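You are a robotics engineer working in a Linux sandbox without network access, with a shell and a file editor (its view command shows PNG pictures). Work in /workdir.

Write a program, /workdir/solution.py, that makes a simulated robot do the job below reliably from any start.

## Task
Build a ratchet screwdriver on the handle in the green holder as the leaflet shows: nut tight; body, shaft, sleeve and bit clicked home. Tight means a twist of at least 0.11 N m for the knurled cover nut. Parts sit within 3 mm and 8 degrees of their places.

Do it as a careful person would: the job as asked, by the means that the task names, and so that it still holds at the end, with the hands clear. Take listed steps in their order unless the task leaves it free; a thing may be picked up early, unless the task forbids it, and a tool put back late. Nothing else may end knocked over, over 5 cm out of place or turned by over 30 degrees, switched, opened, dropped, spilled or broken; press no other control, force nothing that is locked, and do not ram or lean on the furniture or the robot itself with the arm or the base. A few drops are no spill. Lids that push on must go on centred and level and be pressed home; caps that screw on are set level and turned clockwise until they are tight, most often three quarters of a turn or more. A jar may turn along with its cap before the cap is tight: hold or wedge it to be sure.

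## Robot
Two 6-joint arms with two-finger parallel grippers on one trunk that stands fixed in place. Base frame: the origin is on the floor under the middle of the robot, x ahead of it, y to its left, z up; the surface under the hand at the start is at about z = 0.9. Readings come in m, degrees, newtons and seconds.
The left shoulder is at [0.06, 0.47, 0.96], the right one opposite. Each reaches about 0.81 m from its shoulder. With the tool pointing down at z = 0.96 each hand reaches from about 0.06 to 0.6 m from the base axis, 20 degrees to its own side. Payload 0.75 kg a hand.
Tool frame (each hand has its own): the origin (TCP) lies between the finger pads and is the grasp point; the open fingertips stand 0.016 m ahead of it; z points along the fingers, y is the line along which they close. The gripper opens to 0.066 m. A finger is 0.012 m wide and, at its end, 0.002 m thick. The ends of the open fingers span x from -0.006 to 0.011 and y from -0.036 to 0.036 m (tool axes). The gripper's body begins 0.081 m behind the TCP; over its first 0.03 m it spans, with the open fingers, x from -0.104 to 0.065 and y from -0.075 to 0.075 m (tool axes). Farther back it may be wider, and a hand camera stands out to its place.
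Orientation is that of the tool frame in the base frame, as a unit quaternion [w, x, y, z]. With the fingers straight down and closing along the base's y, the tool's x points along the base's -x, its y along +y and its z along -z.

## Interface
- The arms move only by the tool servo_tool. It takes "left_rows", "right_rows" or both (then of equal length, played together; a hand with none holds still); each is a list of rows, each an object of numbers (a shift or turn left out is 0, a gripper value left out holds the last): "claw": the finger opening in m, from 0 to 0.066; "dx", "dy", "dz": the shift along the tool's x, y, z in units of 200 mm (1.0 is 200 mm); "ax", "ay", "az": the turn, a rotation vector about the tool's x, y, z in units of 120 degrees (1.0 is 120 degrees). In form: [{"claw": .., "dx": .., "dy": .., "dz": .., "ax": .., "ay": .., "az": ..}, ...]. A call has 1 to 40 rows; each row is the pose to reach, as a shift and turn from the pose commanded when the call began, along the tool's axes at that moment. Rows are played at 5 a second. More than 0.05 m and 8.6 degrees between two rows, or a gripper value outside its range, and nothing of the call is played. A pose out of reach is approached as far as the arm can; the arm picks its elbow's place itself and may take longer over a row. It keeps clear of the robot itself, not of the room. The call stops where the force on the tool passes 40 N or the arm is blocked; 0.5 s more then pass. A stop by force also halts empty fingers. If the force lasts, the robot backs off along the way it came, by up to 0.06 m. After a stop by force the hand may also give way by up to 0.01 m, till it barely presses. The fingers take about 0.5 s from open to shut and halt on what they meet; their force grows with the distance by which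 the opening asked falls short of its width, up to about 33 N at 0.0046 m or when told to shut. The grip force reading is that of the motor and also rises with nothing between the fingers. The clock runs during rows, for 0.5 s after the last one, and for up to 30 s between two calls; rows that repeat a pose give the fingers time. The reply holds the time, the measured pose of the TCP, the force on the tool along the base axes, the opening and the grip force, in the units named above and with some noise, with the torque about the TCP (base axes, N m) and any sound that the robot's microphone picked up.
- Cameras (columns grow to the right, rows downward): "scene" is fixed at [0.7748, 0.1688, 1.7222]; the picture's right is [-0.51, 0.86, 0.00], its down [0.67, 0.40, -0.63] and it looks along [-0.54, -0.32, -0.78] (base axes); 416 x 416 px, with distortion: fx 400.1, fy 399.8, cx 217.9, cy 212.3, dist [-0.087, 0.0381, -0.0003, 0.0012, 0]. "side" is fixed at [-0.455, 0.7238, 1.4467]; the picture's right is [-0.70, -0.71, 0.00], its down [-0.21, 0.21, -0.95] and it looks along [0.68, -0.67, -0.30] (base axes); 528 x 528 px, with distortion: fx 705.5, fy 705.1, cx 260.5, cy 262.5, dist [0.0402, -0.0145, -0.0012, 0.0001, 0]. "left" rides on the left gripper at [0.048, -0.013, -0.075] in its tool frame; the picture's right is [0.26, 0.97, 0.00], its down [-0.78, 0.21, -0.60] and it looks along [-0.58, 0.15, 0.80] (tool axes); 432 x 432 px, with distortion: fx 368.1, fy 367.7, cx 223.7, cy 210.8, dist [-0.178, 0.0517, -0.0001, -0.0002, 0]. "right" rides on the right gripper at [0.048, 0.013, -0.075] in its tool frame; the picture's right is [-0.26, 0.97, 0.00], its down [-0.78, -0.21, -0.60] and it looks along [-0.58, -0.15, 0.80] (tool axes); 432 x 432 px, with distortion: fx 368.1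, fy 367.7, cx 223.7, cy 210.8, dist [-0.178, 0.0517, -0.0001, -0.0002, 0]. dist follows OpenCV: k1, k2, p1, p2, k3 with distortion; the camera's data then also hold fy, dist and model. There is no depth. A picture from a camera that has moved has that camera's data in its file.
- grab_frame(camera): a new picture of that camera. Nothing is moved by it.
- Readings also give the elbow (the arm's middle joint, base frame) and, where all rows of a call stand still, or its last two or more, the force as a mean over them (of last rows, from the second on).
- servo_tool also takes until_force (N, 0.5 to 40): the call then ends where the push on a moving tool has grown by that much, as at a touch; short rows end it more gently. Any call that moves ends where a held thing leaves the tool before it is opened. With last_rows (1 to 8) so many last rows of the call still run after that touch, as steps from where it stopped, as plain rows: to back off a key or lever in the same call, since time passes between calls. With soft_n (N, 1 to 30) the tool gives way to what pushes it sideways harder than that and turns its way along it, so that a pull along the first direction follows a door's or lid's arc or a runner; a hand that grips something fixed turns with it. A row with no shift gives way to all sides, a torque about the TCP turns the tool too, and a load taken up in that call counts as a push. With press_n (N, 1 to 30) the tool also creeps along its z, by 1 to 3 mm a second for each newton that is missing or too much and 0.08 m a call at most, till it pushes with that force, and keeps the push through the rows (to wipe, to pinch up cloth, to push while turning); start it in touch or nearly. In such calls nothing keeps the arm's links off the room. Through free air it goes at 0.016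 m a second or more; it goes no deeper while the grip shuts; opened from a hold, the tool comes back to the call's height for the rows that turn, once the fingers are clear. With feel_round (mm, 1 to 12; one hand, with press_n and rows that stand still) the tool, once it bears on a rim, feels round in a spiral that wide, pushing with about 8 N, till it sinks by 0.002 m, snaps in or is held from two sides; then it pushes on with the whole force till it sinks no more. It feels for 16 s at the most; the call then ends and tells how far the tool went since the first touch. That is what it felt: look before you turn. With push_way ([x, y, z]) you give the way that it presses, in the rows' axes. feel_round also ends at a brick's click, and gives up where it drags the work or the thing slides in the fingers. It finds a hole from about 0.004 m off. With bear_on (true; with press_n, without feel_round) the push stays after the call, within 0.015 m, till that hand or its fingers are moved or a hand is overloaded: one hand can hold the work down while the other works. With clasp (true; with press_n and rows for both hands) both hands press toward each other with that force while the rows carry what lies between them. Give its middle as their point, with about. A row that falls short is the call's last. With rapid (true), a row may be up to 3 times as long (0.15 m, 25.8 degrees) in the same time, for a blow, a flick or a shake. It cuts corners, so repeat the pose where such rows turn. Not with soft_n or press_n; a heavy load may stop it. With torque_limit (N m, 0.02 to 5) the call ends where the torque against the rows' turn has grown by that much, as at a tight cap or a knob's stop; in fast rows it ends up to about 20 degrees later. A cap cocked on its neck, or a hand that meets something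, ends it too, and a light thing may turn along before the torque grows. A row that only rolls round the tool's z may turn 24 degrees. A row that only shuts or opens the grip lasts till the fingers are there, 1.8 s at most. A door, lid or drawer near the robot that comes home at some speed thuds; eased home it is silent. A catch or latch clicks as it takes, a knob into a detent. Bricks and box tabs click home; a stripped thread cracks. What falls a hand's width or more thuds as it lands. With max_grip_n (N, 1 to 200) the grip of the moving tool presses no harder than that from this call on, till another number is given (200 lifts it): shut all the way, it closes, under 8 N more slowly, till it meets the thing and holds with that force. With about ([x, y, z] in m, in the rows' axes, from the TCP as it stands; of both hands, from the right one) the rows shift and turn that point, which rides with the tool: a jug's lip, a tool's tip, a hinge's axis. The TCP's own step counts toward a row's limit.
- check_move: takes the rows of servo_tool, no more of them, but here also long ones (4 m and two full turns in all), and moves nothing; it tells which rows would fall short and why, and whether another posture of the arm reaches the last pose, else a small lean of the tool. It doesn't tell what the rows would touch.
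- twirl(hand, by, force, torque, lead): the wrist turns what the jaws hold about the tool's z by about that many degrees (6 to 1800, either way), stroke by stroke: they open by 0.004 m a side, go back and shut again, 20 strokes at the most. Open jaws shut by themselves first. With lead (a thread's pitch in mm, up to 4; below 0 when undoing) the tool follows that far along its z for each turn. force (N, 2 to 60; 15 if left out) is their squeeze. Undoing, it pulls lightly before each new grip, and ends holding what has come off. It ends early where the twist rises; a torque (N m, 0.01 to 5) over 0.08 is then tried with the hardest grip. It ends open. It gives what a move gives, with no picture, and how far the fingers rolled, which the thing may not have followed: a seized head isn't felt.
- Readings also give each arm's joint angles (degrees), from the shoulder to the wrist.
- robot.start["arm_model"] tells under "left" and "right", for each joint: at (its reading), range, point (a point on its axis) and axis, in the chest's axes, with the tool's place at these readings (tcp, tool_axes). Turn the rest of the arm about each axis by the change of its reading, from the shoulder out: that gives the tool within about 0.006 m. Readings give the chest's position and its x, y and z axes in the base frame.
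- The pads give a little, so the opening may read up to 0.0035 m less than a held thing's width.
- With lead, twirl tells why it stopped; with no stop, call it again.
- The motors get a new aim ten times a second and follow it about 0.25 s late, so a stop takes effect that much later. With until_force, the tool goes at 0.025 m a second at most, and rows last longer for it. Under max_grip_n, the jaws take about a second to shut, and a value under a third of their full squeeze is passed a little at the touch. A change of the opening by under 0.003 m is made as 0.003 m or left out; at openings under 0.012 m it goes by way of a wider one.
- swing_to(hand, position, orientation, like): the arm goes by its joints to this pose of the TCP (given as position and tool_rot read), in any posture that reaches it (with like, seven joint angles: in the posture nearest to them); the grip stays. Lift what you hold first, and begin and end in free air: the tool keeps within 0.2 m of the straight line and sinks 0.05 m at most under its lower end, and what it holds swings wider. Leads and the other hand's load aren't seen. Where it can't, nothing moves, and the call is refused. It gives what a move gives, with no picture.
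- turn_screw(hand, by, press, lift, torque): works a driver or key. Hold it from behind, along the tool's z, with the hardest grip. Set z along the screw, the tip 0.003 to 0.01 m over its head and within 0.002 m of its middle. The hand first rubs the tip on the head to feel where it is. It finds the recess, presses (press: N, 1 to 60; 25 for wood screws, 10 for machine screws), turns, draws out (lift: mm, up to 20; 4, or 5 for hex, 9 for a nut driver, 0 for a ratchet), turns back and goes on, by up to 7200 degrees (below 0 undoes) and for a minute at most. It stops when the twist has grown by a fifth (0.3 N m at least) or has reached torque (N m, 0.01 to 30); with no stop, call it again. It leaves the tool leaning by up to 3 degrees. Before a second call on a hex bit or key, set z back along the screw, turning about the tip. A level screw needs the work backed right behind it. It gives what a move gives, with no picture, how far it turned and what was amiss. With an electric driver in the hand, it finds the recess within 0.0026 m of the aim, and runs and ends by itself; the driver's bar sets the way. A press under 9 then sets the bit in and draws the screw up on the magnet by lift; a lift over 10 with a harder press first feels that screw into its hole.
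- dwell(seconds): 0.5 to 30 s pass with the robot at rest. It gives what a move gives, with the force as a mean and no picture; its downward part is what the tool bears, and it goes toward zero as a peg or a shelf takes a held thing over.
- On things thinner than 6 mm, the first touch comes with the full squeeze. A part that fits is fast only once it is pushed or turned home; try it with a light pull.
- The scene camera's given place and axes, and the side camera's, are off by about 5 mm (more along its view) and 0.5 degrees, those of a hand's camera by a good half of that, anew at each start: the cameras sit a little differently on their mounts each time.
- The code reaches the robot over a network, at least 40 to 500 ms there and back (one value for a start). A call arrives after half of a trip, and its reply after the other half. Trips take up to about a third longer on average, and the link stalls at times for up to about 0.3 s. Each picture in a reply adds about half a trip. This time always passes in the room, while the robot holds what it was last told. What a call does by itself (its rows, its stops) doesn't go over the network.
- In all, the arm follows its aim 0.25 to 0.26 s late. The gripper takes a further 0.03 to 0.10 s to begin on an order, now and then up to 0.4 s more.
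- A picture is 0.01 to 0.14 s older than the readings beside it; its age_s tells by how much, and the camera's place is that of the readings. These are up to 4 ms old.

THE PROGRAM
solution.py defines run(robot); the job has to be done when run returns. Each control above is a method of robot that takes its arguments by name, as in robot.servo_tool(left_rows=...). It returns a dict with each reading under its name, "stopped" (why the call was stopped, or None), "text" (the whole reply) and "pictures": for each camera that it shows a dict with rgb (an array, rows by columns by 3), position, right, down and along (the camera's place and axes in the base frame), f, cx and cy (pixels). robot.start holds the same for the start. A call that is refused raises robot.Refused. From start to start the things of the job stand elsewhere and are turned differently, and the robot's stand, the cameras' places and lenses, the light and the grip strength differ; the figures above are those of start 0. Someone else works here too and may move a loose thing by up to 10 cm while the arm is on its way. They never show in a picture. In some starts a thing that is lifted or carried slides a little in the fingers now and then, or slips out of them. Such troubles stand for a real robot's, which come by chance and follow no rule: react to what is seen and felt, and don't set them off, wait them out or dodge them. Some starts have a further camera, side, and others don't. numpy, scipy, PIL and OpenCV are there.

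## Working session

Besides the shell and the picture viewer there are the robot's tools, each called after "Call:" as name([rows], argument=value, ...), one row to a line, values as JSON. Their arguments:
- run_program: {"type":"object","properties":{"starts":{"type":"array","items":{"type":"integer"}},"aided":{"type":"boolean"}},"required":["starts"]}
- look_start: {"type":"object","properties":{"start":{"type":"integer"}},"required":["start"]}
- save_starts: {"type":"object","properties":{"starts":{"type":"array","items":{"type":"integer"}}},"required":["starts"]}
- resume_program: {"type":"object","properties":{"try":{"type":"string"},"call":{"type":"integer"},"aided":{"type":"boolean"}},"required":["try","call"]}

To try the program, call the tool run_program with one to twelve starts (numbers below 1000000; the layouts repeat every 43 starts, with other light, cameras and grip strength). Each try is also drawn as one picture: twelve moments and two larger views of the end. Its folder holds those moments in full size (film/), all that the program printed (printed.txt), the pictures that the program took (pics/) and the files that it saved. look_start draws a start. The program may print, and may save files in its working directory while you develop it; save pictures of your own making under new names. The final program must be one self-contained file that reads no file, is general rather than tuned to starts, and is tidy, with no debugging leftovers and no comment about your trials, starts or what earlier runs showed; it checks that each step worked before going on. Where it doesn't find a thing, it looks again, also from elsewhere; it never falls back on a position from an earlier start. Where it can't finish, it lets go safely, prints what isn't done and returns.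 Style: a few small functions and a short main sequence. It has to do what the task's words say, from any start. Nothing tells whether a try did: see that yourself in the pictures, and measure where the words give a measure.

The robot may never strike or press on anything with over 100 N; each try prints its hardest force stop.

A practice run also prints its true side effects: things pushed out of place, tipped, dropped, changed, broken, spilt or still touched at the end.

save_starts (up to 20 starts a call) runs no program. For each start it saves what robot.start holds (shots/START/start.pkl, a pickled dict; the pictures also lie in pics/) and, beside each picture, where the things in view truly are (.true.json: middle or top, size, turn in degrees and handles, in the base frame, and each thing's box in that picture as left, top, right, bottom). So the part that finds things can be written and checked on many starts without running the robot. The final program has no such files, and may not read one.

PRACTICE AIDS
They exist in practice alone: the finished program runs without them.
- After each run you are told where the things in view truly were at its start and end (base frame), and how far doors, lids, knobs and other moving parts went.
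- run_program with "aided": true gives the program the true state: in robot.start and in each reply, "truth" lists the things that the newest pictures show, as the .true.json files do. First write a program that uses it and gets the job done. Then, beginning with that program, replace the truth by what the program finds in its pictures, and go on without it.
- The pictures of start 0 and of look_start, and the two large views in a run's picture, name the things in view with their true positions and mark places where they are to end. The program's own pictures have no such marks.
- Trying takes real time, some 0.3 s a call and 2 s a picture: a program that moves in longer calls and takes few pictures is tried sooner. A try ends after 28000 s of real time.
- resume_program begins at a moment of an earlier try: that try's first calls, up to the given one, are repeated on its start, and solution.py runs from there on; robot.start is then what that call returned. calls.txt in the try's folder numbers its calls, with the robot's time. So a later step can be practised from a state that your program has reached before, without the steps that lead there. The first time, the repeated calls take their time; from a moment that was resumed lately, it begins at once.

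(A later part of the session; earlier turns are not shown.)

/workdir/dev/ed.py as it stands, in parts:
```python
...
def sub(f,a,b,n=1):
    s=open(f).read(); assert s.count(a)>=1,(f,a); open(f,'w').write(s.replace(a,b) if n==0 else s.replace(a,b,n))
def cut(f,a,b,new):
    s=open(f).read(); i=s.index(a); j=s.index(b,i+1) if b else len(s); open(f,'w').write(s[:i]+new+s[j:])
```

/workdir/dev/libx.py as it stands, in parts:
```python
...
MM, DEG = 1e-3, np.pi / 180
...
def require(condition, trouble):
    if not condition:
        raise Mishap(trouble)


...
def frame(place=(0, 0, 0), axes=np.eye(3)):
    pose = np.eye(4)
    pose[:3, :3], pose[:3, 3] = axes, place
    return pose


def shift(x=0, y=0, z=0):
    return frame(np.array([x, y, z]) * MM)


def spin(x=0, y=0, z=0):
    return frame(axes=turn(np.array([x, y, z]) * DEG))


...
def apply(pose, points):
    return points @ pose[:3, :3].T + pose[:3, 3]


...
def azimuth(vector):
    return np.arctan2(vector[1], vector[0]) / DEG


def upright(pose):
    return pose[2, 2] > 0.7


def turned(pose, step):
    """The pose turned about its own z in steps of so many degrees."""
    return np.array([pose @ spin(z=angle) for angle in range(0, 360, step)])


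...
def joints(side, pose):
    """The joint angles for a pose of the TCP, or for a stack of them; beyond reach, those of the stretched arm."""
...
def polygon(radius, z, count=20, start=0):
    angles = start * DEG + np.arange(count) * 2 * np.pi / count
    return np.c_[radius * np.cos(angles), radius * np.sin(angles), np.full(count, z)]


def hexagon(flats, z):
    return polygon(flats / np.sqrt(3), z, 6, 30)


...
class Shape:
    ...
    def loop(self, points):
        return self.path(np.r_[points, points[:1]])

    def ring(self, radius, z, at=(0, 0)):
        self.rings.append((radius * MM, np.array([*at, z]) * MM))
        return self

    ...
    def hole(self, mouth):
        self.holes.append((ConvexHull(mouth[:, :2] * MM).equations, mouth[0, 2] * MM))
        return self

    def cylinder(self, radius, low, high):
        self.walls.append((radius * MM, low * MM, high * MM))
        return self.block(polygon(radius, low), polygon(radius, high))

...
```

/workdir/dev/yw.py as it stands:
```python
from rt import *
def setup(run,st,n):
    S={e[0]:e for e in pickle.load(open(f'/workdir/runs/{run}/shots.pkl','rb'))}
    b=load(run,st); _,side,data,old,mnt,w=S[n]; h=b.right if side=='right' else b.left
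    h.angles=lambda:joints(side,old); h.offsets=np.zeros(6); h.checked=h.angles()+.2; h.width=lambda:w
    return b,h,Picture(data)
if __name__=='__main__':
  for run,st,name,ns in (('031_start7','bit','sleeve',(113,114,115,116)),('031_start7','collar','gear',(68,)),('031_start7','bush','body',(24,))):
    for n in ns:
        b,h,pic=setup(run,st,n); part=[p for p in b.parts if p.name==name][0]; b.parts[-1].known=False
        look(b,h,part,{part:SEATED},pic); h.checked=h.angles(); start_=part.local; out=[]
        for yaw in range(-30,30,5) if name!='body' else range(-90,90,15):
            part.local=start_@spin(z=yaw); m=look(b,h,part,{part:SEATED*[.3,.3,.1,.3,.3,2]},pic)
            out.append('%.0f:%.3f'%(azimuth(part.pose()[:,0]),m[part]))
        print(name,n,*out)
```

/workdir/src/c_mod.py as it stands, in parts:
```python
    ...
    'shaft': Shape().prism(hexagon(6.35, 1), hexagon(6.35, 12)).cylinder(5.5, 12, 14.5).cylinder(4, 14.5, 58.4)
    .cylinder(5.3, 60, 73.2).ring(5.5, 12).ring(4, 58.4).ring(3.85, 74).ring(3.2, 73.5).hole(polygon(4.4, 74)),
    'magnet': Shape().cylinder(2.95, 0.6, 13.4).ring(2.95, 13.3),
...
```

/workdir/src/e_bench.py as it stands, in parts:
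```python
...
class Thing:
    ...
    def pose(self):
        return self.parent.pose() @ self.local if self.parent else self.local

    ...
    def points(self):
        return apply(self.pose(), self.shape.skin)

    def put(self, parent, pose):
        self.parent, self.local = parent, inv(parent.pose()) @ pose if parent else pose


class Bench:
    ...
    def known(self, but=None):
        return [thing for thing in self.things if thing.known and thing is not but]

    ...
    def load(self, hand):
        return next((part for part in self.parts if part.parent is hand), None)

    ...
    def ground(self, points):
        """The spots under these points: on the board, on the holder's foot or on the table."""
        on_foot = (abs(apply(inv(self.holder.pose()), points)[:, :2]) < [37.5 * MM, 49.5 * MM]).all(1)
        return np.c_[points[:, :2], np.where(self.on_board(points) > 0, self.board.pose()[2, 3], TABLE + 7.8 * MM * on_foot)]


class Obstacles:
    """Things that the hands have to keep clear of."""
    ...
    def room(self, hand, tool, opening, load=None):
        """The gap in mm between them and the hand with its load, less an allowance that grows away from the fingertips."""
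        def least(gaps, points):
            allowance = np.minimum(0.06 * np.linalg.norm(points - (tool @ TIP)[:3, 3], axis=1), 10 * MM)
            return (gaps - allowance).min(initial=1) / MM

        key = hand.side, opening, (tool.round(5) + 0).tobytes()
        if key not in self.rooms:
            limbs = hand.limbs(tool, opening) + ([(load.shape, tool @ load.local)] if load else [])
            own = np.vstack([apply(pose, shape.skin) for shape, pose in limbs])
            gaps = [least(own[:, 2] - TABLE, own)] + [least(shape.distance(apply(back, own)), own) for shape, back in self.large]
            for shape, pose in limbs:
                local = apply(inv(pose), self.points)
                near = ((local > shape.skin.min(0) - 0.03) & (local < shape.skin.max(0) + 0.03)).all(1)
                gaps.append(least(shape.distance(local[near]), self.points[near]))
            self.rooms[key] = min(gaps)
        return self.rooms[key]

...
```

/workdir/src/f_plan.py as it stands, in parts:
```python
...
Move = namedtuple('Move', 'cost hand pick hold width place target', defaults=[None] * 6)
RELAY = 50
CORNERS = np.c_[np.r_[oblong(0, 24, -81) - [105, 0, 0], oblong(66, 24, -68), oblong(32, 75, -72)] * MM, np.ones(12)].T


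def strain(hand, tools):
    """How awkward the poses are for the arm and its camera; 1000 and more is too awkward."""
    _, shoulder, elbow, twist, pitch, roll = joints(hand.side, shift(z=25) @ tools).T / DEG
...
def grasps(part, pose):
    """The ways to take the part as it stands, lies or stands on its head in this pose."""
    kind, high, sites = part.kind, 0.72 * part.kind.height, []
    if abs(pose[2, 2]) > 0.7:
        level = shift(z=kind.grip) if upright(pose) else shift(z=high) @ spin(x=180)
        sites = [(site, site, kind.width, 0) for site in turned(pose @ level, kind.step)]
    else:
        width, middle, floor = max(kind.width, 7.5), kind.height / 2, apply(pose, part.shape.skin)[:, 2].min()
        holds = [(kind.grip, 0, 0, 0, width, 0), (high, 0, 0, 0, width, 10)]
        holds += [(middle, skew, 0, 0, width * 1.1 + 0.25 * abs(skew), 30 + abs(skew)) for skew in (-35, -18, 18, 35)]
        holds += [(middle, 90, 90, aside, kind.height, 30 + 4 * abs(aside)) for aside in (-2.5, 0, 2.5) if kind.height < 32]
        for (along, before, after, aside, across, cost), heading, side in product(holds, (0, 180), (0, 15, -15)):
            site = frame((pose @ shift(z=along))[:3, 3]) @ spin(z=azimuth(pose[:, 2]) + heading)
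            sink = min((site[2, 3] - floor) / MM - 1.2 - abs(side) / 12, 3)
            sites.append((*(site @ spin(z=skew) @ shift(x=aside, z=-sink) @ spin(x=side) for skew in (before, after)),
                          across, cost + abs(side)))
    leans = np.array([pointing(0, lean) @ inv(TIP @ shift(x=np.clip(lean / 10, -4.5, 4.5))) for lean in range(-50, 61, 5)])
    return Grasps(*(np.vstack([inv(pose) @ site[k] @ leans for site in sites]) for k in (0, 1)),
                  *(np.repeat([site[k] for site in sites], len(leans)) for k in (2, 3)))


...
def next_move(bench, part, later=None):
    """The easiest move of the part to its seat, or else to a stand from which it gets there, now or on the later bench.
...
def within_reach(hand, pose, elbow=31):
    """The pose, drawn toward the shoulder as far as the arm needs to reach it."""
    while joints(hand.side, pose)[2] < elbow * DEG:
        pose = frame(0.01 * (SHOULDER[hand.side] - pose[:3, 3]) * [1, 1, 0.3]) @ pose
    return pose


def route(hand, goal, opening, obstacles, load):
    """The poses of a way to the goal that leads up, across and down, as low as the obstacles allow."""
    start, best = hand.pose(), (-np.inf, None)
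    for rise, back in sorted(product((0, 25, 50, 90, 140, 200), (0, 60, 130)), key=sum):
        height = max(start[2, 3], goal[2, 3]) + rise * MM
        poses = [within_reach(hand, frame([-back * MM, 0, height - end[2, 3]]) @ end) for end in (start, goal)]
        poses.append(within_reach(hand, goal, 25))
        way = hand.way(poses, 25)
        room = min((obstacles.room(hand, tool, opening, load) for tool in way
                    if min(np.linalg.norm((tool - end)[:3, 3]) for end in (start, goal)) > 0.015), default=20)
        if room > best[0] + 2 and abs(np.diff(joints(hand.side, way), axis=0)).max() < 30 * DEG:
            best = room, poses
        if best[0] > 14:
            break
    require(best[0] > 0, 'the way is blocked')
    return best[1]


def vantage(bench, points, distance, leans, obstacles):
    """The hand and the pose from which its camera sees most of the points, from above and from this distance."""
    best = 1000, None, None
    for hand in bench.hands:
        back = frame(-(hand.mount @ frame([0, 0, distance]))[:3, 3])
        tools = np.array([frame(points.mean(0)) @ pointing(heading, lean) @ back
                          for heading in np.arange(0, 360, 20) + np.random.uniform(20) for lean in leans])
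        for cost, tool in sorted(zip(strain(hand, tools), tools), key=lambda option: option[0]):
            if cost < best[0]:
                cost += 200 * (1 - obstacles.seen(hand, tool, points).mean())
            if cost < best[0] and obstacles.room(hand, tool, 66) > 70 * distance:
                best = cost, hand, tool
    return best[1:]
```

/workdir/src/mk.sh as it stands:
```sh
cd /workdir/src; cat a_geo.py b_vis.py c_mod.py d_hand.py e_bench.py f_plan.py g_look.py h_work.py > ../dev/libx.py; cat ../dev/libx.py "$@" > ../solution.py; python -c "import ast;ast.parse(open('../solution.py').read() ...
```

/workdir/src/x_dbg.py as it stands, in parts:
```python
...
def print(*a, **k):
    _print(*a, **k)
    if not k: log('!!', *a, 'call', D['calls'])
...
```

```bash
cd /workdir/src; cat h_work.py x_dbg.py x_res.py res.sh
```

```text
# ---------------------------------------------------------------- handling the parts

ATTEMPTS = 6


def check(bench, hand, part, spread):
    """Looks at the part; if it is not where it should be, it counts as lost."""
    part.known = bool(look(bench, hand, part, {part: spread}).get(part, 1) > 0.4)
    require(part.known, f'the {part.name} is not where it was')


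def pick(bench, part, move):
    def tool(height):
        return shift(z=height) @ part.pose() @ move.pick

    hand, obstacles = move.hand, Obstacles(bench.known(but=part))
    opening = next((move.width + gap for gap in (15, 12) if obstacles.room(hand, tool(0), move.width + gap) > 2), move.width + 9)
    clear = (part.points()[:, 2].max() - (tool(0) @ TIP)[2, 3]) / MM + 5
    travel(bench, hand, tool(clear + 20), opening)
    check(bench, hand, part, STANDING)
    hand.move(tool(clear + 3))
    check(bench, hand, part, STANDING / 2)
    hand.settle(tool(clear + 3), TIP, 1, 3)
    hand.move(tool(2), step=6)
    check(bench, hand, part, STANDING / 2)
    hand.settle(tool(2), TIP, 0.5, 1.5)
    hand.dip(tool(-0.5 if upright(part.pose()) else -1), TIP)
    off = change(np.eye(4), inv(hand.pose() @ TIP) @ tool(0) @ TIP)
    part.width = hand.grip(0)
    part.known = bool(max(1.5, 0.6 * min(move.width, part.kind.width)) < part.width < move.width + 4)
    require(part.known, f'the fingers have missed the {part.name}')
    sunk = part.kind.mouth if part.parent is bench.host(part) else (bench.ground(part.points()) - part.points()).max() / MM
    part.parent, part.local = hand, TIP @ nudged(np.eye(4), off * [1, 0, 1, 0, 1, 0]) @ inv(move.hold @ TIP)
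    hand.rise(14 + sunk)


def set_down(bench, hand, part, goal):
    """Brings the held part down till it rests at its goal on the table or the board."""
    travel(bench, hand, shift(z=20) @ goal.pose() @ inv(part.local))
    watch(bench, hand, bench.board, part, HELD)
    hand.move(shift(z=9) @ goal.pose() @ inv(part.local))
    look(bench, hand, bench.board, {part: HELD / 2})
    hand.settle(shift(z=6) @ goal.pose() @ inv(part.local), part.local, 1.5, 2)
    hand.touch(part.local)


def insert(bench, hand, part, place, goal):
    """Brings the held part down into its goal, as far as it goes freely; after a miss, a little aside and turned."""
    def tool(height, aside=(0, 0), twist=0):
        return shift(*aside, height) @ goal.pose() @ spin(z=twist) @ inv(part.local)

    def looks_right(spread):
        matches = watch(bench, hand, place.parent, part, spread)
        require(hand.width() > part.width / 2, f'the {part.name} has slipped out')
        require(matches.get(part, 1) > 0.36, f'the {part.name} is askew in the fingers')
        return any(match > 0.45 and thing.root() is place.parent.root() for thing, match in matches.items())

    for attempt, twist in enumerate((0, 0, 6, -6, 12, -12, 18, -18, 24, -24, 30)):
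        travel(bench, hand, tool(place.mouth + 18))
        if not looks_right(HELD):
            hand.checked = None
            continue
        hand.move(tool(place.mouth + 6, twist=twist))
        looks_right(HELD / 2)
        aside = np.random.normal(0, min(0.3 * attempt, 0.6), 2)
        if part.name.startswith('pawl'):
            aside += 0.08 * (place.parent.pose()[:2, :2] @ part.kind.seat[:2])
        hand.enter(tool(place.mouth, aside, twist), part.local)
        hand.sink(tool(place.depth, aside, twist), part.local)
        match = watch(bench, hand, place.parent, part, HELD / 2).get(part, 1)
        if match > 0.3 and hand.above(tool(place.depth), part.local) < min(4.5, (place.mouth - place.depth) / 2):
            return
        hand.rise(place.mouth + 5 - hand.above(tool(0), part.local))
    raise Mishap(f'the {part.name} does not go in')


def carry(bench, part, move):
    """Takes the part, unless it is held already, to the move's target and lets go of it."""
    hand, place, goal, sure = move.hand, move.place, Thing('goal', None), upright(part.pose())
    goal.put(place.parent or bench.footing(move.target), move.target)
    if part.parent is not hand:
        pick(bench, part, move)
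    if place.mouth:
        insert(bench, hand, part, place, goal)
    else:
        set_down(bench, hand, part, goal)
    top = (part.points()[:, 2].max() - (hand.pose() @ TIP)[2, 3]) / MM
    hand.grip(max(hand.width() + 7, part.kind.width + 6))
    kept = [0, 0, 0.6 * (part.kind.push is not None)] if place.mouth else [1, 1, 0]
    part.put(goal.parent, frame((part.pose() - goal.pose())[:3, 3] * kept) @ goal.pose())
    part.known = sure
    hand.rise(top + 12)


def proud(part):
    """By how many mm the part stands above its seat."""
    return part.local[2, 3] / MM - part.kind.seat[2]


def push(bench, part):
    """Presses the part down till it clicks: with the fingertips on its top, or the pointed bit between them."""
    hand, kind, obstacles = bench.right, part.kind, Obstacles(bench.known(but=part))
    pointed, opening = kind.name == 'bit', kind.push or 0
    corner, top = shift(8.8, 0, 16), shift(z=16 if pointed else kind.height)
    ways = np.array([top @ pointing(heading, lean) @ inv(corner)
                     for heading in (50, 90, 130, -50, -90, -130) for lean in range(3, 46, 4)])
    way = ways[np.argmin([strain(hand, tool) + crowding(obstacles.room(hand, tool, opening)) for tool in part.pose() @ ways])]
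    travel(bench, hand, shift(z=22) @ part.pose() @ way, opening)
    check(bench, hand, part, SEATED)
    hand.move(shift(z=6) @ part.pose() @ way)
    check(bench, hand, part, SEATED / 2)
    if pointed:
        hand.settle(part.pose() @ way, corner, 0.5)
        part.known = hand.grip(0) > 2.5
        require(part.known, f'the fingers have missed the {part.name}')
    else:
        hand.enter(part.pose() @ way, corner)
    for force in (12, 18, 23, 27) if kind.push is not None else (6,):
        if not hand.clicked and hand.above(bench.seat(part) @ way, corner) > -5:
            hand.press(corner, force)
    hand.grip(opening)
    part.local[2, 3] = kind.seat[2] * MM
    hand.rise(20)


def stroke(hand, tools):
    """Turns what the hand grips through these poses; returns the twists felt on the way."""
    twists = []
    for pair in zip(tools[1::2], tools[2::2]):
        hand.move(*pair, learn=False)
        twists.append(-np.dot(hand.read('torque'), hand.reading()[:3, 2]))
        if min(twists[-2:]) > 0.17 and len(twists) > 1:
            break
    return twists


def tighten(bench, nut):
    """Turns the nut clockwise, stroke by stroke, till it is down and the fingers slip on it."""
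    hand, obstacles, angles = bench.right, Obstacles(bench.known(but=nut)), range(60, -61, -15)
    ways = np.array([[spin(z=angle) for angle in angles] @ grasp for grasp in grasps(nut, nut.pose()).holds])
    strains = strain(hand, nut.pose() @ ways).max(1)
    way = next((ways[k] for k in np.argsort(strains)
                if min(obstacles.room(hand, tool, 50) for tool in nut.pose() @ ways[k, ::2]) > 1), ways[strains.argmin()])
    travel(bench, hand, shift(z=25) @ nut.pose() @ way[0], 50)
    check(bench, hand, nut, SEATED * [1, 1, 1, 1, 1, 0])
    for count in range(16):
        hand.move(nut.pose() @ way[0], step=8)
        check(bench, hand, nut, SEATED * [1, 1, 0.5, 1, 1, 0])
        hand.settle(nut.pose() @ way[0], TIP, 0.7, 1.5)
        hand.grip(0, 26 if count < 12 else 200)
        twists = stroke(hand, [shift(z=-0.05 * k) @ tool for k, tool in enumerate(nut.pose() @ way)])
        hand.grip(50)
        if min(twists[-2:]) > 0.17:
            return hand.rise(25)
        hand.move(*(nut.pose() @ way)[-3::-2], step=30)
    raise Mishap('the nut does not get tight')


def secure(bench, part):
    """Gets a part that is on its host home, and makes sure that it is."""
    hand, kind = bench.right, part.kind
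    check(bench, hand, part, SEATED)
    if kind.name == 'nut':
        tighten(bench, part)
    elif kind.push is not None and not hand.clicked or proud(part) > 2:
        push(bench, part)
    if kind.name == 'nut' or kind.push is not None or proud(part) > 2:
        check(bench, hand, part, SEATED)
    require(proud(part) < (2 if kind.push is None or hand.clicked else 0.5), f'the {part.name} is not home')
    part.local = shift(*kind.seat) @ spin(z=azimuth(part.local[:, 0]))


def put_down(bench, hand, part):
    """Sets the held part down wherever that works; it will have to be looked for."""
    obstacles, hold = Obstacles(bench.known(but=part)), inv(part.local)[None]
    places = [stand(bench, part, attitude, obstacles) for attitude in (np.eye(4), lying(part))]
    for place in [spare_hole(bench), *places[::-1]] if part.name == 'shaft' else places[::-1 if part.name == 'bit' else 1]:
        move = easiest(hand, Grasps(hold, hold, np.array([hand.width()]), np.zeros(1)), place, obstacles)
        if move.hand and part.parent is hand:
            with suppress(Mishap):
                carry(bench, part, move)
                part.known = False
    require(part.parent is not hand, f'the {part.name} can not be put down')


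def write_off(bench, part):
    """Notes that the part has left the fingers: it may have dropped into its seat, into its rack or straight down."""
    pose, part.known = part.pose(), False
    part.put(None, frame(bench.ground(pose[None, :3, 3])[0]))
    for parent, place in ((bench.host(part), part.kind.seat), (bench.board, part.kind.rack)):
        if place and np.linalg.norm((parent.pose() @ shift(*place) - pose)[:2, 3]) < 8 * MM:
            part.parent, part.local = parent, shift(*place) @ spin(z=azimuth((inv(parent.pose()) @ pose)[:, 0]))


def recover(bench):
    """After a mishap the hands let go of what is not theirs, back off, and put down what they still hold."""
    for hand in bench.hands:
        if (part := bench.load(hand)) and hand.grip(0) < part.width / 2:
            write_off(bench, part)
        if not hand.resting():
            with suppress(Mishap, bench.robot.Refused):
                if not bench.load(hand):
                    hand.grip(hand.width() + 6)
                hand.move(within_reach(hand, shift(z=35) @ hand.pose()), step=6, learn=False)
            with suppress(bench.robot.Refused):
                hand.swing(hand.reading())
        if bench.load(hand):
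            put_down(bench, hand, part)


def persist(bench, job, *arguments):
    """Does a job; after a mishap it goes on from what has come of that."""
    for attempt in range(ATTEMPTS):
        try:
            if attempt:
                recover(bench)
            return job(bench, *arguments)
        except (Mishap, bench.robot.Refused) as mishap:
            print(trouble := str(mishap))
    raise Mishap(trouble)


def mount(bench, part):
    """Gets the part from wherever it is to its seat. One that has twice not gone home is lifted off and set on anew."""
    for _ in range(7):
        if not part.known:
            find(bench, part)
        if part.parent is bench.host(part) and (part.misfits < 2 or proud(part) < 1):
            part.misfits += 1
            return secure(bench, part)
        move, part.misfits = next_move(bench, part), 0
        part.known = bool(move.hand)
        require(move.hand, f'the hands find no way to take the {part.name} to its place')
        carry(bench, part, move)
    raise Mishap(f'the {part.name} has not got to its seat')


def fetch_early(bench, part):
    """Finds the loose part, and moves it now if the finished screwdriver would be in the way of taking it."""
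    if not part.known:
        find(bench, part)
    later = bench.finished(but=part)
    if (late := next_move(later, part)).cost > 5 * RELAY and (early := next_move(bench, part, later)).cost < late.cost - RELAY:
        carry(bench, part, early)
        find(bench, part)


def withdraw(bench):
    for hand in bench.hands:
        if not hand.resting():
            park(bench, hand)


def run(robot):
    bench = Bench(robot)
    left = list(bench.parts)
    try:
        persist(bench, survey)
        with suppress(Mishap):
            persist(bench, fetch_early, left[-1])
        while left:
            bench.right.clicked = False
            persist(bench, mount, left[0])
            left.pop(0)
    except Mishap:
        print('Not done:', ', '.join(part.name for part in left))
        with suppress(Mishap):
            persist(bench, recover)
    with suppress(Mishap):
        persist(bench, withdraw)


import pickle, os, time, traceback
LOGF = open('log.txt', 'w')
np.set_printoptions(suppress=True, linewidth=200)
D = dict(n=0, calls=0, last=None, fits=[], t0=time.time(), rep=None)
def log(*a): print(*a, file=LOGF, flush=True)
_print = print
def print(*a, **k):
    _print(*a, **k)
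    if not k: log('!!', *a, 'call', D['calls'])
def fmt(v): return '[' + ' '.join(f'{a:.1f}' for a in np.asarray(v) / UNITS[:len(v)]) + ']'
def draw(pic, shapes, name, scale=2):
    im = cv2.resize((255 * (pic.rgb[..., ::-1] / 255.) ** .75).astype(np.uint8), None, fx=scale, fy=scale, interpolation=cv2.INTER_CUBIC)
    if shapes:
        for p in pic.outline(shapes, 3)[2]: cv2.circle(im, tuple(np.round(((p + .5) * scale - .5) * 16).astype(int)), 11, (0, 0, 255), -1, cv2.LINE_AA, 4)
    cv2.imwrite(name + '.jpg', im, [1, 85])
WORD = {'body': 'ratchet body', 'nut': 'cover nut', 'bit': 'head bit', 'handle': 'bare', 'holder': 'bare'}
def tru(name):
    w = WORD.get(name, name.split()[0])
    return ' | '.join(f"{t['centre'][:2]} y{t['yaw']:.0f} t{t['tilt']} z{t['foot_top_z'][0]}" for t in (D['last'] or {}).get('truth', []) if w in t['name'] and 'socket' not in t['name'])
class Counted:
    def __init__(s, r): s.r = r; s.start = r.start; s.Refused = r.Refused
    def __getattr__(s, k):
        def f(**a):
            D['calls'] += 1; r = getattr(s.r, k)(**a)
            if k == 'grab_frame': D['last'] = r
            else:
                D['rep'] = r
                extra = [l for l in r['text'].split('\n') if l and not l.startswith(('left', 'right', 'chest', 'clock', 'stops so', 'stopped'))]
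                if extra or r['stopped']: log('     <', D['calls'], r['stopped'] or '', *[e[:150] for e in extra])
            return r
        return f
def force(h): return f"F{list(h.read('wrist_force'))} w{h.width():.1f}"
def wrap(name):
    def deco(g):
        f = globals()[name]; globals()[name] = lambda *a, **k: g(f, *a, **k)
    return deco
@wrap('fit')
def _(f, picture, scene, spread):
    r = f(picture, scene, spread); D['fits'].append((picture, scene(r[1]), r)); return r
@wrap('look')
def _(f, bench, hand, anchor, loose={}, picture=None):
    D['fits'] = []; old = hand.pose(); olds = {t: t.pose() for t in loose}; locs = {t: t.local for t in loose}; d = hand.doubt()[0]
    m = f(bench, hand, anchor, loose, picture)
    if D.get('quiet'): D['quiet'] -= 1; D['among'].append(m.get(next(iter(loose)), 0)); return m
    D['n'] += 1
    pic, shapes, r = max(D['fits'], key=lambda e: e[2][0]); who = next(iter(loose), anchor)
    draw(pic, shapes, f"{D['n']:03d}{who.name.replace(' ', '')}")
    D.setdefault('shots', []).append((D['n'], hand.side, D['last']['pictures'].get(hand.side), old, hand.mount, hand.width()))
    log('   look', D['n'], hand.side[0], 'd%.1f' % d, fmt(change(old, hand.pose())), '/'.join('%.2f' % e[2][0] for e in D['fits']), f'{anchor.name}:{m.get(anchor, -1):.2f}' * (anchor is not who),
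        f'{who.name}:{m.get(who, -1):.2f}', *[fmt(change(locs[t], t.local)) for t in loose], 'T', tru(who.name))
    return m
@wrap('sight')
def _(f, picture, camera, *a):
    D['fits'] = []; t0 = time.time(); s, pose = f(picture, camera, *a); D['n'] += 1
    if D['fits']: pic, shapes, r = max(D['fits'], key=lambda e: e[2][0]); draw(pic, shapes, f"{D['n']:03d}sight")
    log('   sight', D['n'], *['%.2f' % e[2][0] for e in D['fits']], pose is not None and (pose[:3, 3].round(3).tolist(), round(pose[2, 2], 1), round(azimuth(pose[:, 0 if pose[2, 2] > .7 else 2]))), '%.0fs' % (time.time() - t0))
    return s, pose
@wrap('next_move')
def _(f, bench, part, later=None):
    t0 = time.time(); m = f(bench, part, later); q = lambda t: (joints(m.hand.side, t) / DEG).round().astype(int).tolist()
    lean = lambda t: round(np.arccos(-t[2, 2]) / DEG * np.sign(-t[2, 0]))
    if m.hand: log(' plan', part.name, m.hand.side, 'cost %.0f' % m.cost, 'lean', lean(part.pose() @ m.pick), lean(m.target @ m.hold), 'w%.0f' % m.width, 'to', getattr(m.place.parent, 'name', 'table'), 'up' * bool(upright(m.target)), m.target[:3, 3].round(3).tolist(), q(part.pose() @ m.pick), q(m.target @ m.hold), '%.0fs' % (time.time() - t0))
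    else: log(' plan none')
    return m
@wrap('pick')
def _(f, bench, part, move):
    f(bench, part, move); log('  picked', force(move.hand))
@wrap('insert')
def _(f, bench, hand, part, place, goal):
    f(bench, hand, part, place, goal); log('  release', fmt(change(goal.pose(), part.pose())), force(hand))
@wrap('set_down')
def _(f, bench, hand, part, goal):
    f(bench, hand, part, goal); log('  release', fmt(change(goal.pose(), part.pose())), force(hand))
@wrap('look_among')
def _(f, bench, hand, anchor, part, spread, candidates, picture):
    D['quiet'] = len(candidates); D['among'] = []; m = f(bench, hand, anchor, part, spread, candidates, picture)
    log('    among', *['%.0f' % (100 * v) for v in D['among']], fmt(change(candidates[0], part.local)), 'yaw %.0f' % azimuth(part.pose()[:, 0])); return m
@wrap('stroke')
def _(f, hand, tools):
    r = f(hand, tools); log('  stroke', np.round(r, 2), force(hand)); return r
@wrap('recover')
def _(f, bench):
    log(' recover', [getattr(bench.load(h), 'name', None) for h in bench.hands], [round(h.width(), 1) for h in bench.hands]); f(bench)
@wrap('find')
def _(f, bench, part):
    log(' find', part.name); f(bench, part); log(' found', part.pose()[:3, 3].round(3), 'T', tru(part.name))
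@wrap('mount')
def _(f, bench, part):
    state = [{k: v for k, v in h.__dict__.items() if k != 'robot'} for h in bench.hands], [(getattr(t.parent, 'name', None), t.local, t.known) for t in bench.things], D['calls'], D['n']
    for h in state[0]: h['reply'] = {k: v for k, v in h['reply'].items() if k != 'pictures'}
    name = f"state_{part.name.replace(' ', '')}"; D[name] = D.get(name, -1) + 1; pickle.dump(state, open(name + str(D[name] or '') + '.pkl', 'wb'))
    log('MOUNT', part.name, 'call', D['calls'], 'clock', D['rep']['clock'], 'real %.0f' % (time.time() - D['t0'])); f(bench, part)
    log('DONE', part.name, 'yaw %.0f' % azimuth(part.pose()[:, 0]), 'T', tru(part.name))
for _name in ('enter', 'sink', 'press'):
    def _w(f, name):
        def g(self, a, b):
            c = D['calls']; f(self, a, b)
            log('    ', name, fmt(change(a @ b, self.pose() @ b)) if name != 'press' else b, force(self), D['calls'] - c)
        return g
    setattr(Hand, _name, _w(getattr(Hand, _name), _name))
def resumed(robot, path):
    H, T, D['calls'], D['n'] = pickle.load(open(path, 'rb')); Hand.mount_error = lambda s: np.zeros(6)
    bench = Bench(robot); by = {t.name: t for t in bench.things}; D['rep'] = H[0]['reply']
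    for h, d in zip(bench.hands, H): h.__dict__.update(d)
    for t, (p, l, k) in zip(bench.things, T): t.parent, t.local, t.known = by.get(p), l, k
    bench.leaflet.shape = bench.leaflet.shape.mask()
    return bench
@wrap('run')
def _(f, robot):
    try: f(Counted(robot))
    except Exception: log(traceback.format_exc()); raise
    finally: pickle.dump(D.get('shots'), open('shots.pkl', 'wb')); log('END calls', D['calls'], 'real %.0f' % (time.time() - D['t0']))


def run(robot):
    bench = resumed(Counted(robot), PATH)
    try:
        for part in bench.parts[[p.name for p in bench.parts].index(FIRST):]:
            bench.right.clicked = False
            persist(bench, mount, part)
        persist(bench, withdraw)
    except Exception: log(traceback.format_exc())
    pickle.dump(D.get('shots'), open('shots.pkl', 'wb'))
cd /workdir/src; echo "PATH, FIRST = '/workdir/runs/$1/state_$(echo $2 | tr -d ' ').pkl', '$2'" > x_arg.py; sh mk.sh x_dbg.py x_res.py x_arg.py $3; grep "MOUNT $2" ../runs/$1/log.txt | head -1
```

```bash
cd /workdir; mkdir -p bak; cp -r src bak/src_034; cat dev/ed.py dev/rt.py dev/sh1.py dev/sm.sh; cat dev/dg.py | head -40; ls runs | tail -14
```

```text
import os
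os.chdir('/workdir/src')
def sub(f,a,b,n=1):
    s=open(f).read(); assert s.count(a)>=1,(f,a); open(f,'w').write(s.replace(a,b) if n==0 else s.replace(a,b,n))
def cut(f,a,b,new):
    s=open(f).read(); i=s.index(a); j=s.index(b,i+1) if b else len(s); open(f,'w').write(s[:i]+new+s[j:])
from common import *
import types
src=open('/workdir/dev/libx.py').read(); exec(src)
def load(run,part):
    H,T,_,_=pickle.load(open(f'/workdir/runs/{run}/state_{part}.pkl','rb'))
    Hand.mount_error=lambda s:np.zeros(6)
    bench=Bench(types.SimpleNamespace(start=H[0]['reply'])); by={t.name:t for t in bench.things}
    for h,d in zip(bench.hands,H): h.__dict__.update(d)
    for t,(p,l,k) in zip(bench.things,T): t.parent,t.local,t.known=by.get(p),l,k
    bench.leaflet.shape=bench.leaflet.shape.mask()
    return bench
if __name__=='__main__':
    b=load('031_start4','bit'); b.parts[-1].known=False; ob=Obstacles(b.known()); h=b.right
    S=pickle.load(open('/workdir/runs/031_start4/shots.pkl','rb')); p0=[s for s in S if s[0]==136][0][3]
    print(p0[:3,3],(joints('right',p0)/DEG).round())
    h.pose=lambda:p0
    pts=apply(frame([.329,-.123,.903])@spin(z=159)@spin(y=90),SHAPES['bit'].skin)
    for k in range(6):
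        _,tool=vantage(b,pts,.16,ob,[h]); w=h.way(route(h,tool,66,ob,None),20); q=joints('right',w)/DEG
        print(tool[:3,3].round(3),q[-1].round(),'min',q.min(0).round(),'max',q.max(0).round(),'step',abs(np.diff(q,axis=0)).max(0).round())
    d=json.load(open('/workdir/shots/4/pics/000_scene.true.json'))
    for t in (d if isinstance(d,list) else d.get('things',d.get('truth'))):
        if 'leaf' in t['name'] or 'board' in t['name'] or 'bit' in t['name']: print(t)
from yw import *
import re
D=[]
for s in (0,1,2,3,6,9,11,12,14):
    run=f'034_start{s}'; L=open(f'/workdir/runs/{run}/log.txt').read(); L=L[L.index('MOUNT shaft'):]
    rack=[int(x) for x in re.findall(r'look (\d+) r',L[:L.index('picked')])]
    held=re.findall(r'look (\d+) r.*gear:.* y(-?\d+) t(\d+)',L[L.index('picked'):])[:2]
    b=load(run,'shaft'); m=next_move(b,b.parts[7])
    for n,yaw,tilt in held:
        b,h,pic=setup(run,'shaft',int(n)); p=b.parts[7]; p.parent,p.local=h,inv(m.hold)
        look(b,h,b.parts[4],{p:HELD},pic); mm=look(b,h,b.parts[4],{p:HELD/2},pic)
        D.append((run,int(n),inv(h.mount)@p.local,inv(m.hold),int(yaw),int(tilt),'held')); print(run,n,round(mm[p],2),yaw,tilt,flush=True)
    for n in rack[1:]:
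        b,h,pic=setup(run,'shaft',n); p=b.parts[7]; look(b,h,p,{p:STANDING},pic)
        D.append((run,n,inv(h.pose()@h.mount)@p.pose(),None,0,0,'rack'))
pickle.dump(D,open('sh1.pkl','wb'))
# summary of tries: sm.sh 033
cd /workdir/runs; for d in $1_start*; do echo "== $d $(tail -1 $d/log.txt)"; grep -E "^!!|^ recover|^ found" $d/log.txt | cut -c1-${2:-130} | uniq | head -${3:-14}; done
from rt import *
import time
def diag(run):
    b=load(run,'body'); p=b.parts[-1]; pose=p.pose(); pts=p.points()
    print(run,'bit',pose[:3,3].round(3),'az %.0f'%azimuth(pose[:,2]),'low %.1f'%((pts[:,2].min()-b.ground(pts)[:,2].max())/MM))
    p.put(p.parent,frame([0,0,b.ground(pts)[:,2].max()-pts[:,2].min()])@pose); pose=p.pose()
    ob=Obstacles(b.known(but=p))
    for h in b.hands:
        w=usable(h,grasps(p,pose),pose[None],ob,9); sq=square(w); lean=np.round(np.arccos(-(pose@sq.picks)[:,2,2])/DEG*np.sign(-(pose@sq.picks)[:,2,0]))
        print('  ',h.side,len(w.costs),'min %.0f'%w.costs.min(initial=999),'square',len(sq.costs),'min %.0f'%sq.costs.min(initial=999),sorted(set(lean.astype(int).tolist())))
    later=b.finished(p)
    for bb,l in ((later,None),(b,later)):
        t0=time.time(); m=next_move(bb,p,l); print('  ',m.hand and (m.hand.side,round(m.cost),m.target[:3,3].round(3),bool(upright(m.target)),m.width),'%.0fs'%(time.time()-t0),flush=True)
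for s in sys.argv[1:]: diag('034_start'+s)
033_start8
033_start9
034_start0
034_start1
034_start10
034_start11
034_start12
034_start14
034_start2
034_start3
034_start5
034_start6
034_start8
034_start9
```

```bash
cd /workdir; cat dev/yw.py | head -30; ls dev; grep -n -B8 -A6 "blocked" runs/034_start8/log.txt | cut -c1-200 | head -40
```

```text
from rt import *
def setup(run,st,n):
    S={e[0]:e for e in pickle.load(open(f'/workdir/runs/{run}/shots.pkl','rb'))}
    b=load(run,st); _,side,data,old,mnt,w=S[n]; h=b.right if side=='right' else b.left
    h.angles=lambda:joints(side,old); h.offsets=np.zeros(6); h.checked=h.angles()+.2; h.width=lambda:w
    return b,h,Picture(data)
if __name__=='__main__':
  for run,st,name,ns in (('031_start7','bit','sleeve',(113,114,115,116)),('031_start7','collar','gear',(68,)),('031_start7','bush','body',(24,))):
    for n in ns:
        b,h,pic=setup(run,st,n); part=[p for p in b.parts if p.name==name][0]; b.parts[-1].known=False
        look(b,h,part,{part:SEATED},pic); h.checked=h.angles(); start_=part.local; out=[]
        for yaw in range(-30,30,5) if name!='body' else range(-90,90,15):
            part.local=start_@spin(z=yaw); m=look(b,h,part,{part:SEATED*[.3,.3,.1,.3,.3,2]},pic)
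            out.append('%.0f:%.3f'%(azimuth(part.pose()[:,0]),m[part]))
        print(name,n,*out)
bitv.py
bundle.py
cal_f.pkl
cal_f.py
cal_h.py
cal_p.pkl
cal_p.py
cam0.py
common.py
crop.py
dg.py
dg2.py
e1.py
e2.py
e3.py
ed.py
fd.py
fits.pkl
gr.py
gs.py
gs2.py
lay.pkl
lay.py
lead.py
lf.py
lib0.py
lib1.py
libx.py
mod0.py
mod1.py
mont.py
ms.py
pl.py
pl2.py
plot.py
prof.py
reach.py
rt.py
sh1.pkl
sh1.py
sh2.py
sm.sh
stiff.py
sv.py
t1.py
t2.py
t3.py
t4.py
t5.pkl
t5.py
t6.py
t7.py
tab.py
vis.py
yw.py
251-     enter [0.7 1.0 -2.1 -0.8 1.1 -0.4] F[1.7, 0.2, 2.2] w0.0 3
252-     press 12 F[2.3, 1.3, 4.9] w0.0 2
253-     < 664  heard: snap
254-     press 18 F[2.5, 2.2, 4.5] w0.0 2
255-   look 142 r d1.1 [0.1 0.0 -0.2 -0.0 -0.0 -0.0] 0.85  sleeve:0.81 [0.0 0.0 -0.3 -0.1 0.1 -0.0] T [0.423, -0.17] y-93 t0 z1.103
256-DONE sleeve yaw -2 T [0.423, -0.17] y-93 t0 z1.103
257-MOUNT bit call 668 clock 1476.0 real 1111
258- plan bit right cost 242 lean 10 9 w8 to table  [0.342, -0.115, 0.903] [50, 32, 71, -10, 75, 81] [50, 20, 90, 8, 64, -53] 28s
259:!! the way is blocked call 668
260- recover [None, None] [0.0, 16.5]
261-MOUNT bit call 671 clock 1495.7 real 1147
262- plan bit right cost 242 lean 10 9 w8 to table  [0.342, -0.115, 0.903] [50, 32, 71, -10, 75, 81] [50, 20, 90, 8, 64, -53] 27s
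263:!! the way is blocked call 671
264- recover [None, None] [6.1, 16.5]
265-MOUNT bit call 674 clock 1515.0 real 1181
266- plan bit right cost 242 lean 10 9 w8 to table  [0.342, -0.115, 0.903] [50, 32, 71, -10, 75, 81] [50, 20, 90, 8, 64, -53] 34s
267:!! the way is blocked call 674
268- recover [None, None] [12.0, 16.5]
269-MOUNT bit call 677 clock 1534.0 real 1221
270- plan bit right cost 242 lean 10 9 w8 to table  [0.342, -0.115, 0.903] [50, 32, 71, -10, 75, 81] [50, 20, 90, 8, 64, -53] 47s
271:!! the way is blocked call 677
272- recover [None, None] [17.9, 16.5]
273-MOUNT bit call 680 clock 1552.5 real 1275
274- plan bit right cost 242 lean 10 9 w8 to table  [0.342, -0.115, 0.903] [50, 32, 71, -10, 75, 81] [50, 20, 90, 8, 64, -53] 50s
275:!! the way is blocked call 680
276- recover [None, None] [24.0, 16.5]
277-MOUNT bit call 683 clock 1571.8 real 1333
278- plan bit right cost 242 lean 10 9 w8 to table  [0.342, -0.115, 0.903] [50, 32, 71, -10, 75, 81] [50, 20, 90, 8, 64, -53] 42s
279:!! the way is blocked call 683
280-!! Not done: bit call 683
281- recover [None, None] [30.1, 16.5]
282-END calls 688 real 1383
```

```bash
cd /workdir/src; PYTHONPATH=../dev python - <<'E'
from ed import *
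# shaft model
sub('c_mod.py',""".cylinder(5.3, 60, 73.2).ring(5.5, 12).ring(4, 58.4).ring(3.85, 74).ring(3.2, 73.5).hole(polygon(4.4, 74)),""",
""".cylinder(5.3, 60, 73.2).loop(hexagon(6.35, 0.2)).ring(5.5, 12).ring(5.5, 14.4).ring(4, 16).ring(4, 28).ring(4, 44.7)
    .ring(4, 58.4).ring(5.3, 60).ring(3.85, 74).ring(3.2, 73.5).hole(polygon(4.4, 74)),""")
# bit across flats
sub('f_plan.py',"""        sites = [(site, site, kind.width, 0) for site in turned(pose @ level, kind.step)]""",
"""        flats = spin(z=30 * (kind.symmetry == 60))
        sites = [(site, site, kind.width, 0) for site in turned(pose @ level @ flats, kind.step)]""")
# fingertips may brush the ground
sub('e_bench.py',"""            own = np.vstack([apply(pose, shape.skin) for shape, pose in limbs])
""","""            own = np.vstack([apply(pose, shape.skin) for shape, pose in limbs]) + [0, 0, 2 * MM]
""")
cut('f_plan.py','def route(','def vantage(','''def route(hand, goal, opening, obstacles, load):
    """The poses of a way to the goal that leads up, across and down, as low and as straight as the obstacles allow."""
    def from_ends(tool):
        return min(np.linalg.norm((tool - end)[:3, 3]) for end in (start, goal))

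    start, best = hand.pose(), (-2, None)
    for count, (rise, *asides) in enumerate(DETOURS):
        height = max(start[2, 3], goal[2, 3]) + rise * MM
        poses = [within_reach(hand, frame([0, 0, height - end[2, 3]]) @ shift(*aside) @ end)
                 for end, aside in zip((start, goal), asides)] + [within_reach(hand, goal, 25)]
        way = hand.way(poses, 25)
        tools = [tool for tool in sorted(way, key=from_ends) if from_ends(tool) > 0.015]
        if (abs(np.diff(joints(hand.side, way), axis=0)).max() < 30 * DEG
                and all(obstacles.room(hand, tool, opening, load) > best[0] + 2 for tool in tools)):
            best = min((obstacles.room(hand, tool, opening, load) for tool in tools), default=20), poses
        if best[0] > (14 if count < 17 else 2):
            break
    require(best[1], 'the way is blocked')
    return best[1]


''')
sub('f_plan.py',"""RELAY = 50
""","""RELAY = 50
# how high a way leads above its ends, and how far aside of each
RISES, ASIDES = (0, 25, 50, 90, 140, 200), ((0, 0), (-60, 0), (0, 60), (0, -60))
DETOURS = [(rise, (-back, 0), (-back, 0)) for rise, back in sorted(product(RISES, (0, 60, 130)), key=sum)]
DETOURS += product(RISES[1:], ASIDES, ASIDES)
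""")
E
sh mk.sh x_dbg.py; cd ../dev; cat > t8.py <<'E'
from rt import *
import time
b=load('034_start8','bit'); part=b.parts[-1]
pts=part.points(); part.put(part.parent,frame([0,0,b.ground(pts)[:,2].max()-pts[:,2].min()])@part.pose())
print(part.pose()[:3,3],azimuth(part.pose()[:,2]),b.holder.pose()[:3,3])
t0=time.time(); m=next_move(b,part); print(m.cost,m.width,m.target[:3,3],upright(m.target),time.time()-t0)
h=m.hand; ob=Obstacles(b.known(but=part)); tool=part.pose()@m.pick
print([round(ob.room(h,shift(z=z)@tool,m.width+9),1) for z in range(0,260,15)])
t0=time.time(); r=route(h,shift(z=30)@tool,m.width+9,Obstacles(b.known()),None); print([p[:3,3].round(3) for p in r],time.time()-t0)
E
python t8.py; python dg.py 0 2 6 8 11 12 14
```

```text
[ 0.39988939 -0.09564092  0.90316893] -28.646318173000317 [ 0.42496278 -0.17289279  0.90005666]
202.1215213415522 7.5 [ 0.34213338 -0.11520289  0.903175  ] False 5.781407594680786
[np.float64(1.7), np.float64(1.1), np.float64(-0.2), np.float64(-0.1), np.float64(-0.2), np.float64(10.8), np.float64(9.7), np.float64(9.4), np.float64(9.4), np.float64(10.0), np.float64(9.4), np.float64(23.4), np.float64(26.7), np.float64(29.9), np.float64(33.3), np.float64(37.3), np.float64(41.7), np.float64(180.0)]
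034_start0 bit [ 0.296 -0.157  0.901] az 119 low -2.2
   right 299 min 7 square 107 min 7 [-40, -38, -35, -33, -30, -29, -25, -21, -20, -18, -16, -15, -10, -5, 0, 5, 10, 15, 16, 18, 20, 21, 25, 29, 30, 33, 35, 38, 40, 42, 45, 47, 50]
   left 74 min 28 square 29 min 28 [-38, 25, 29, 30, 33, 35, 38, 40, 42, 45, 47, 50]
   ('left', 115, array([ 0.41 , -0.028,  0.925]), True, np.float64(7.5)) 5s
   ('left', 115, array([ 0.35 , -0.028,  0.925]), True, np.float64(7.5)) 5s
034_start2 bit [ 0.479 -0.285  0.903] az 70 low -0.8
   right 30 min 18 square 9 min 18 [-21, -20, -15, -10, 20, 29, 33]
   left 0 min 999 square 0 min 999 []
   ('right', 165, array([ 0.398, -0.165,  0.925]), True, np.float64(7.5)) 6s
   ('right', 194, array([ 0.344, -0.156,  0.903]), False, np.float64(7.5)) 5s
034_start6 bit [ 0.369 -0.135  0.9  ] az 119 low -3.3
   right 328 min 8 square 97 min 8 [-38, -35, -33, -30, -29, -25, -21, -20, -18, -16, -15, -10, -5, 0, 5, 10, 15, 16, 18, 20, 21, 25, 29, 30, 33, 35, 38, 40, 42, 47]
   left 40 min 29 square 14 min 29 [30, 33, 35, 38, 40, 42, 47]
   ('left', 120, array([ 0.421, -0.047,  0.925]), True, np.float64(7.5)) 6s
   ('left', 133, array([ 0.381, -0.027,  0.925]), True, np.float64(7.5)) 5s
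034_start8 bit [ 0.4   -0.095  0.905] az -29 low 1.5
   right 137 min 12 square 59 min 12 [-40, -38, -35, -33, -30, -29, -25, -21, -20, -18, -16, -15, -10, 10, 15, 18, 20, 21, 25, 29, 30, 35, 38, 40, 42, 45, 47]
   left 37 min 45 square 19 min 45 [-40, -38, -35, -33, -29, 29, 35, 40, 45, 47]
   ('right', 202, array([ 0.342, -0.114,  0.903]), False, np.float64(7.5)) 6s
   ('right', 202, array([ 0.342, -0.114,  0.903]), False, np.float64(7.5)) 5s
034_start11 bit [ 0.352 -0.143  0.901] az 119 low -2.0
   right 376 min 8 square 112 min 8 [-40, -38, -35, -33, -30, -29, -25, -21, -20, -18, -16, -15, -10, -5, 0, 5, 10, 15, 16, 18, 20, 21, 25, 29, 30, 33, 35, 38, 40, 42, 45, 47]
   left 47 min 30 square 16 min 30 [30, 33, 35, 38, 40, 42, 45, 47]
   ('left', 122, array([ 0.425, -0.033,  0.925]), True, np.float64(7.5)) 6s
   ('left', 122, array([ 0.385, -0.073,  0.925]), True, np.float64(7.5)) 5s
034_start12 bit [ 0.355 -0.122  0.902] az 115 low -1.5
   right 380 min 8 square 108 min 8 [-38, -35, -33, -30, -29, -25, -21, -20, -18, -16, -15, -10, -5, 0, 5, 10, 15, 16, 18, 20, 21, 25, 29, 30, 33, 35, 38, 40, 42, 47]
   left 44 min 26 square 17 min 26 [25, 29, 30, 33, 35, 38, 40, 42, 47]
   ('right', 133, array([ 0.401, -0.015,  0.925]), True, np.float64(7.5)) 6s
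   ('right', 133, array([ 0.361, -0.015,  0.925]), True, np.float64(7.5)) 5s
034_start14 bit [ 0.514 -0.097  0.903] az 98 low -0.6
   right 48 min 41 square 14 min 41 [-33, -29, -25, 16, 18, 21, 25, 29, 33]
   left 0 min 999 square 0 min 999 []
   ('right', 222, array([ 0.385, -0.099,  0.928]), False, np.float64(7.5)) 5s
   ('right', 230, array([ 0.385, -0.099,  0.928]), False, np.float64(7.5)) 4sTraceback (most recent call last):
  File "/workdir/dev/t8.py", line 9, in <module>
    t0=time.time(); r=route(h,shift(z=30)@tool,m.width+9,Obstacles(b.known()),None); print([p[:3,3].round(3) for p in r],time.time()-t0)
                      ~~~~~^^^^^^^^^^^^^^^^^^^^^^^^^^^^^^^^^^^^^^^^^^^^^^^^^^^^^^^^
  File "<string>", line 988, in route
  File "<string>", line 26, in require
rt.Mishap: the way is blocked
```

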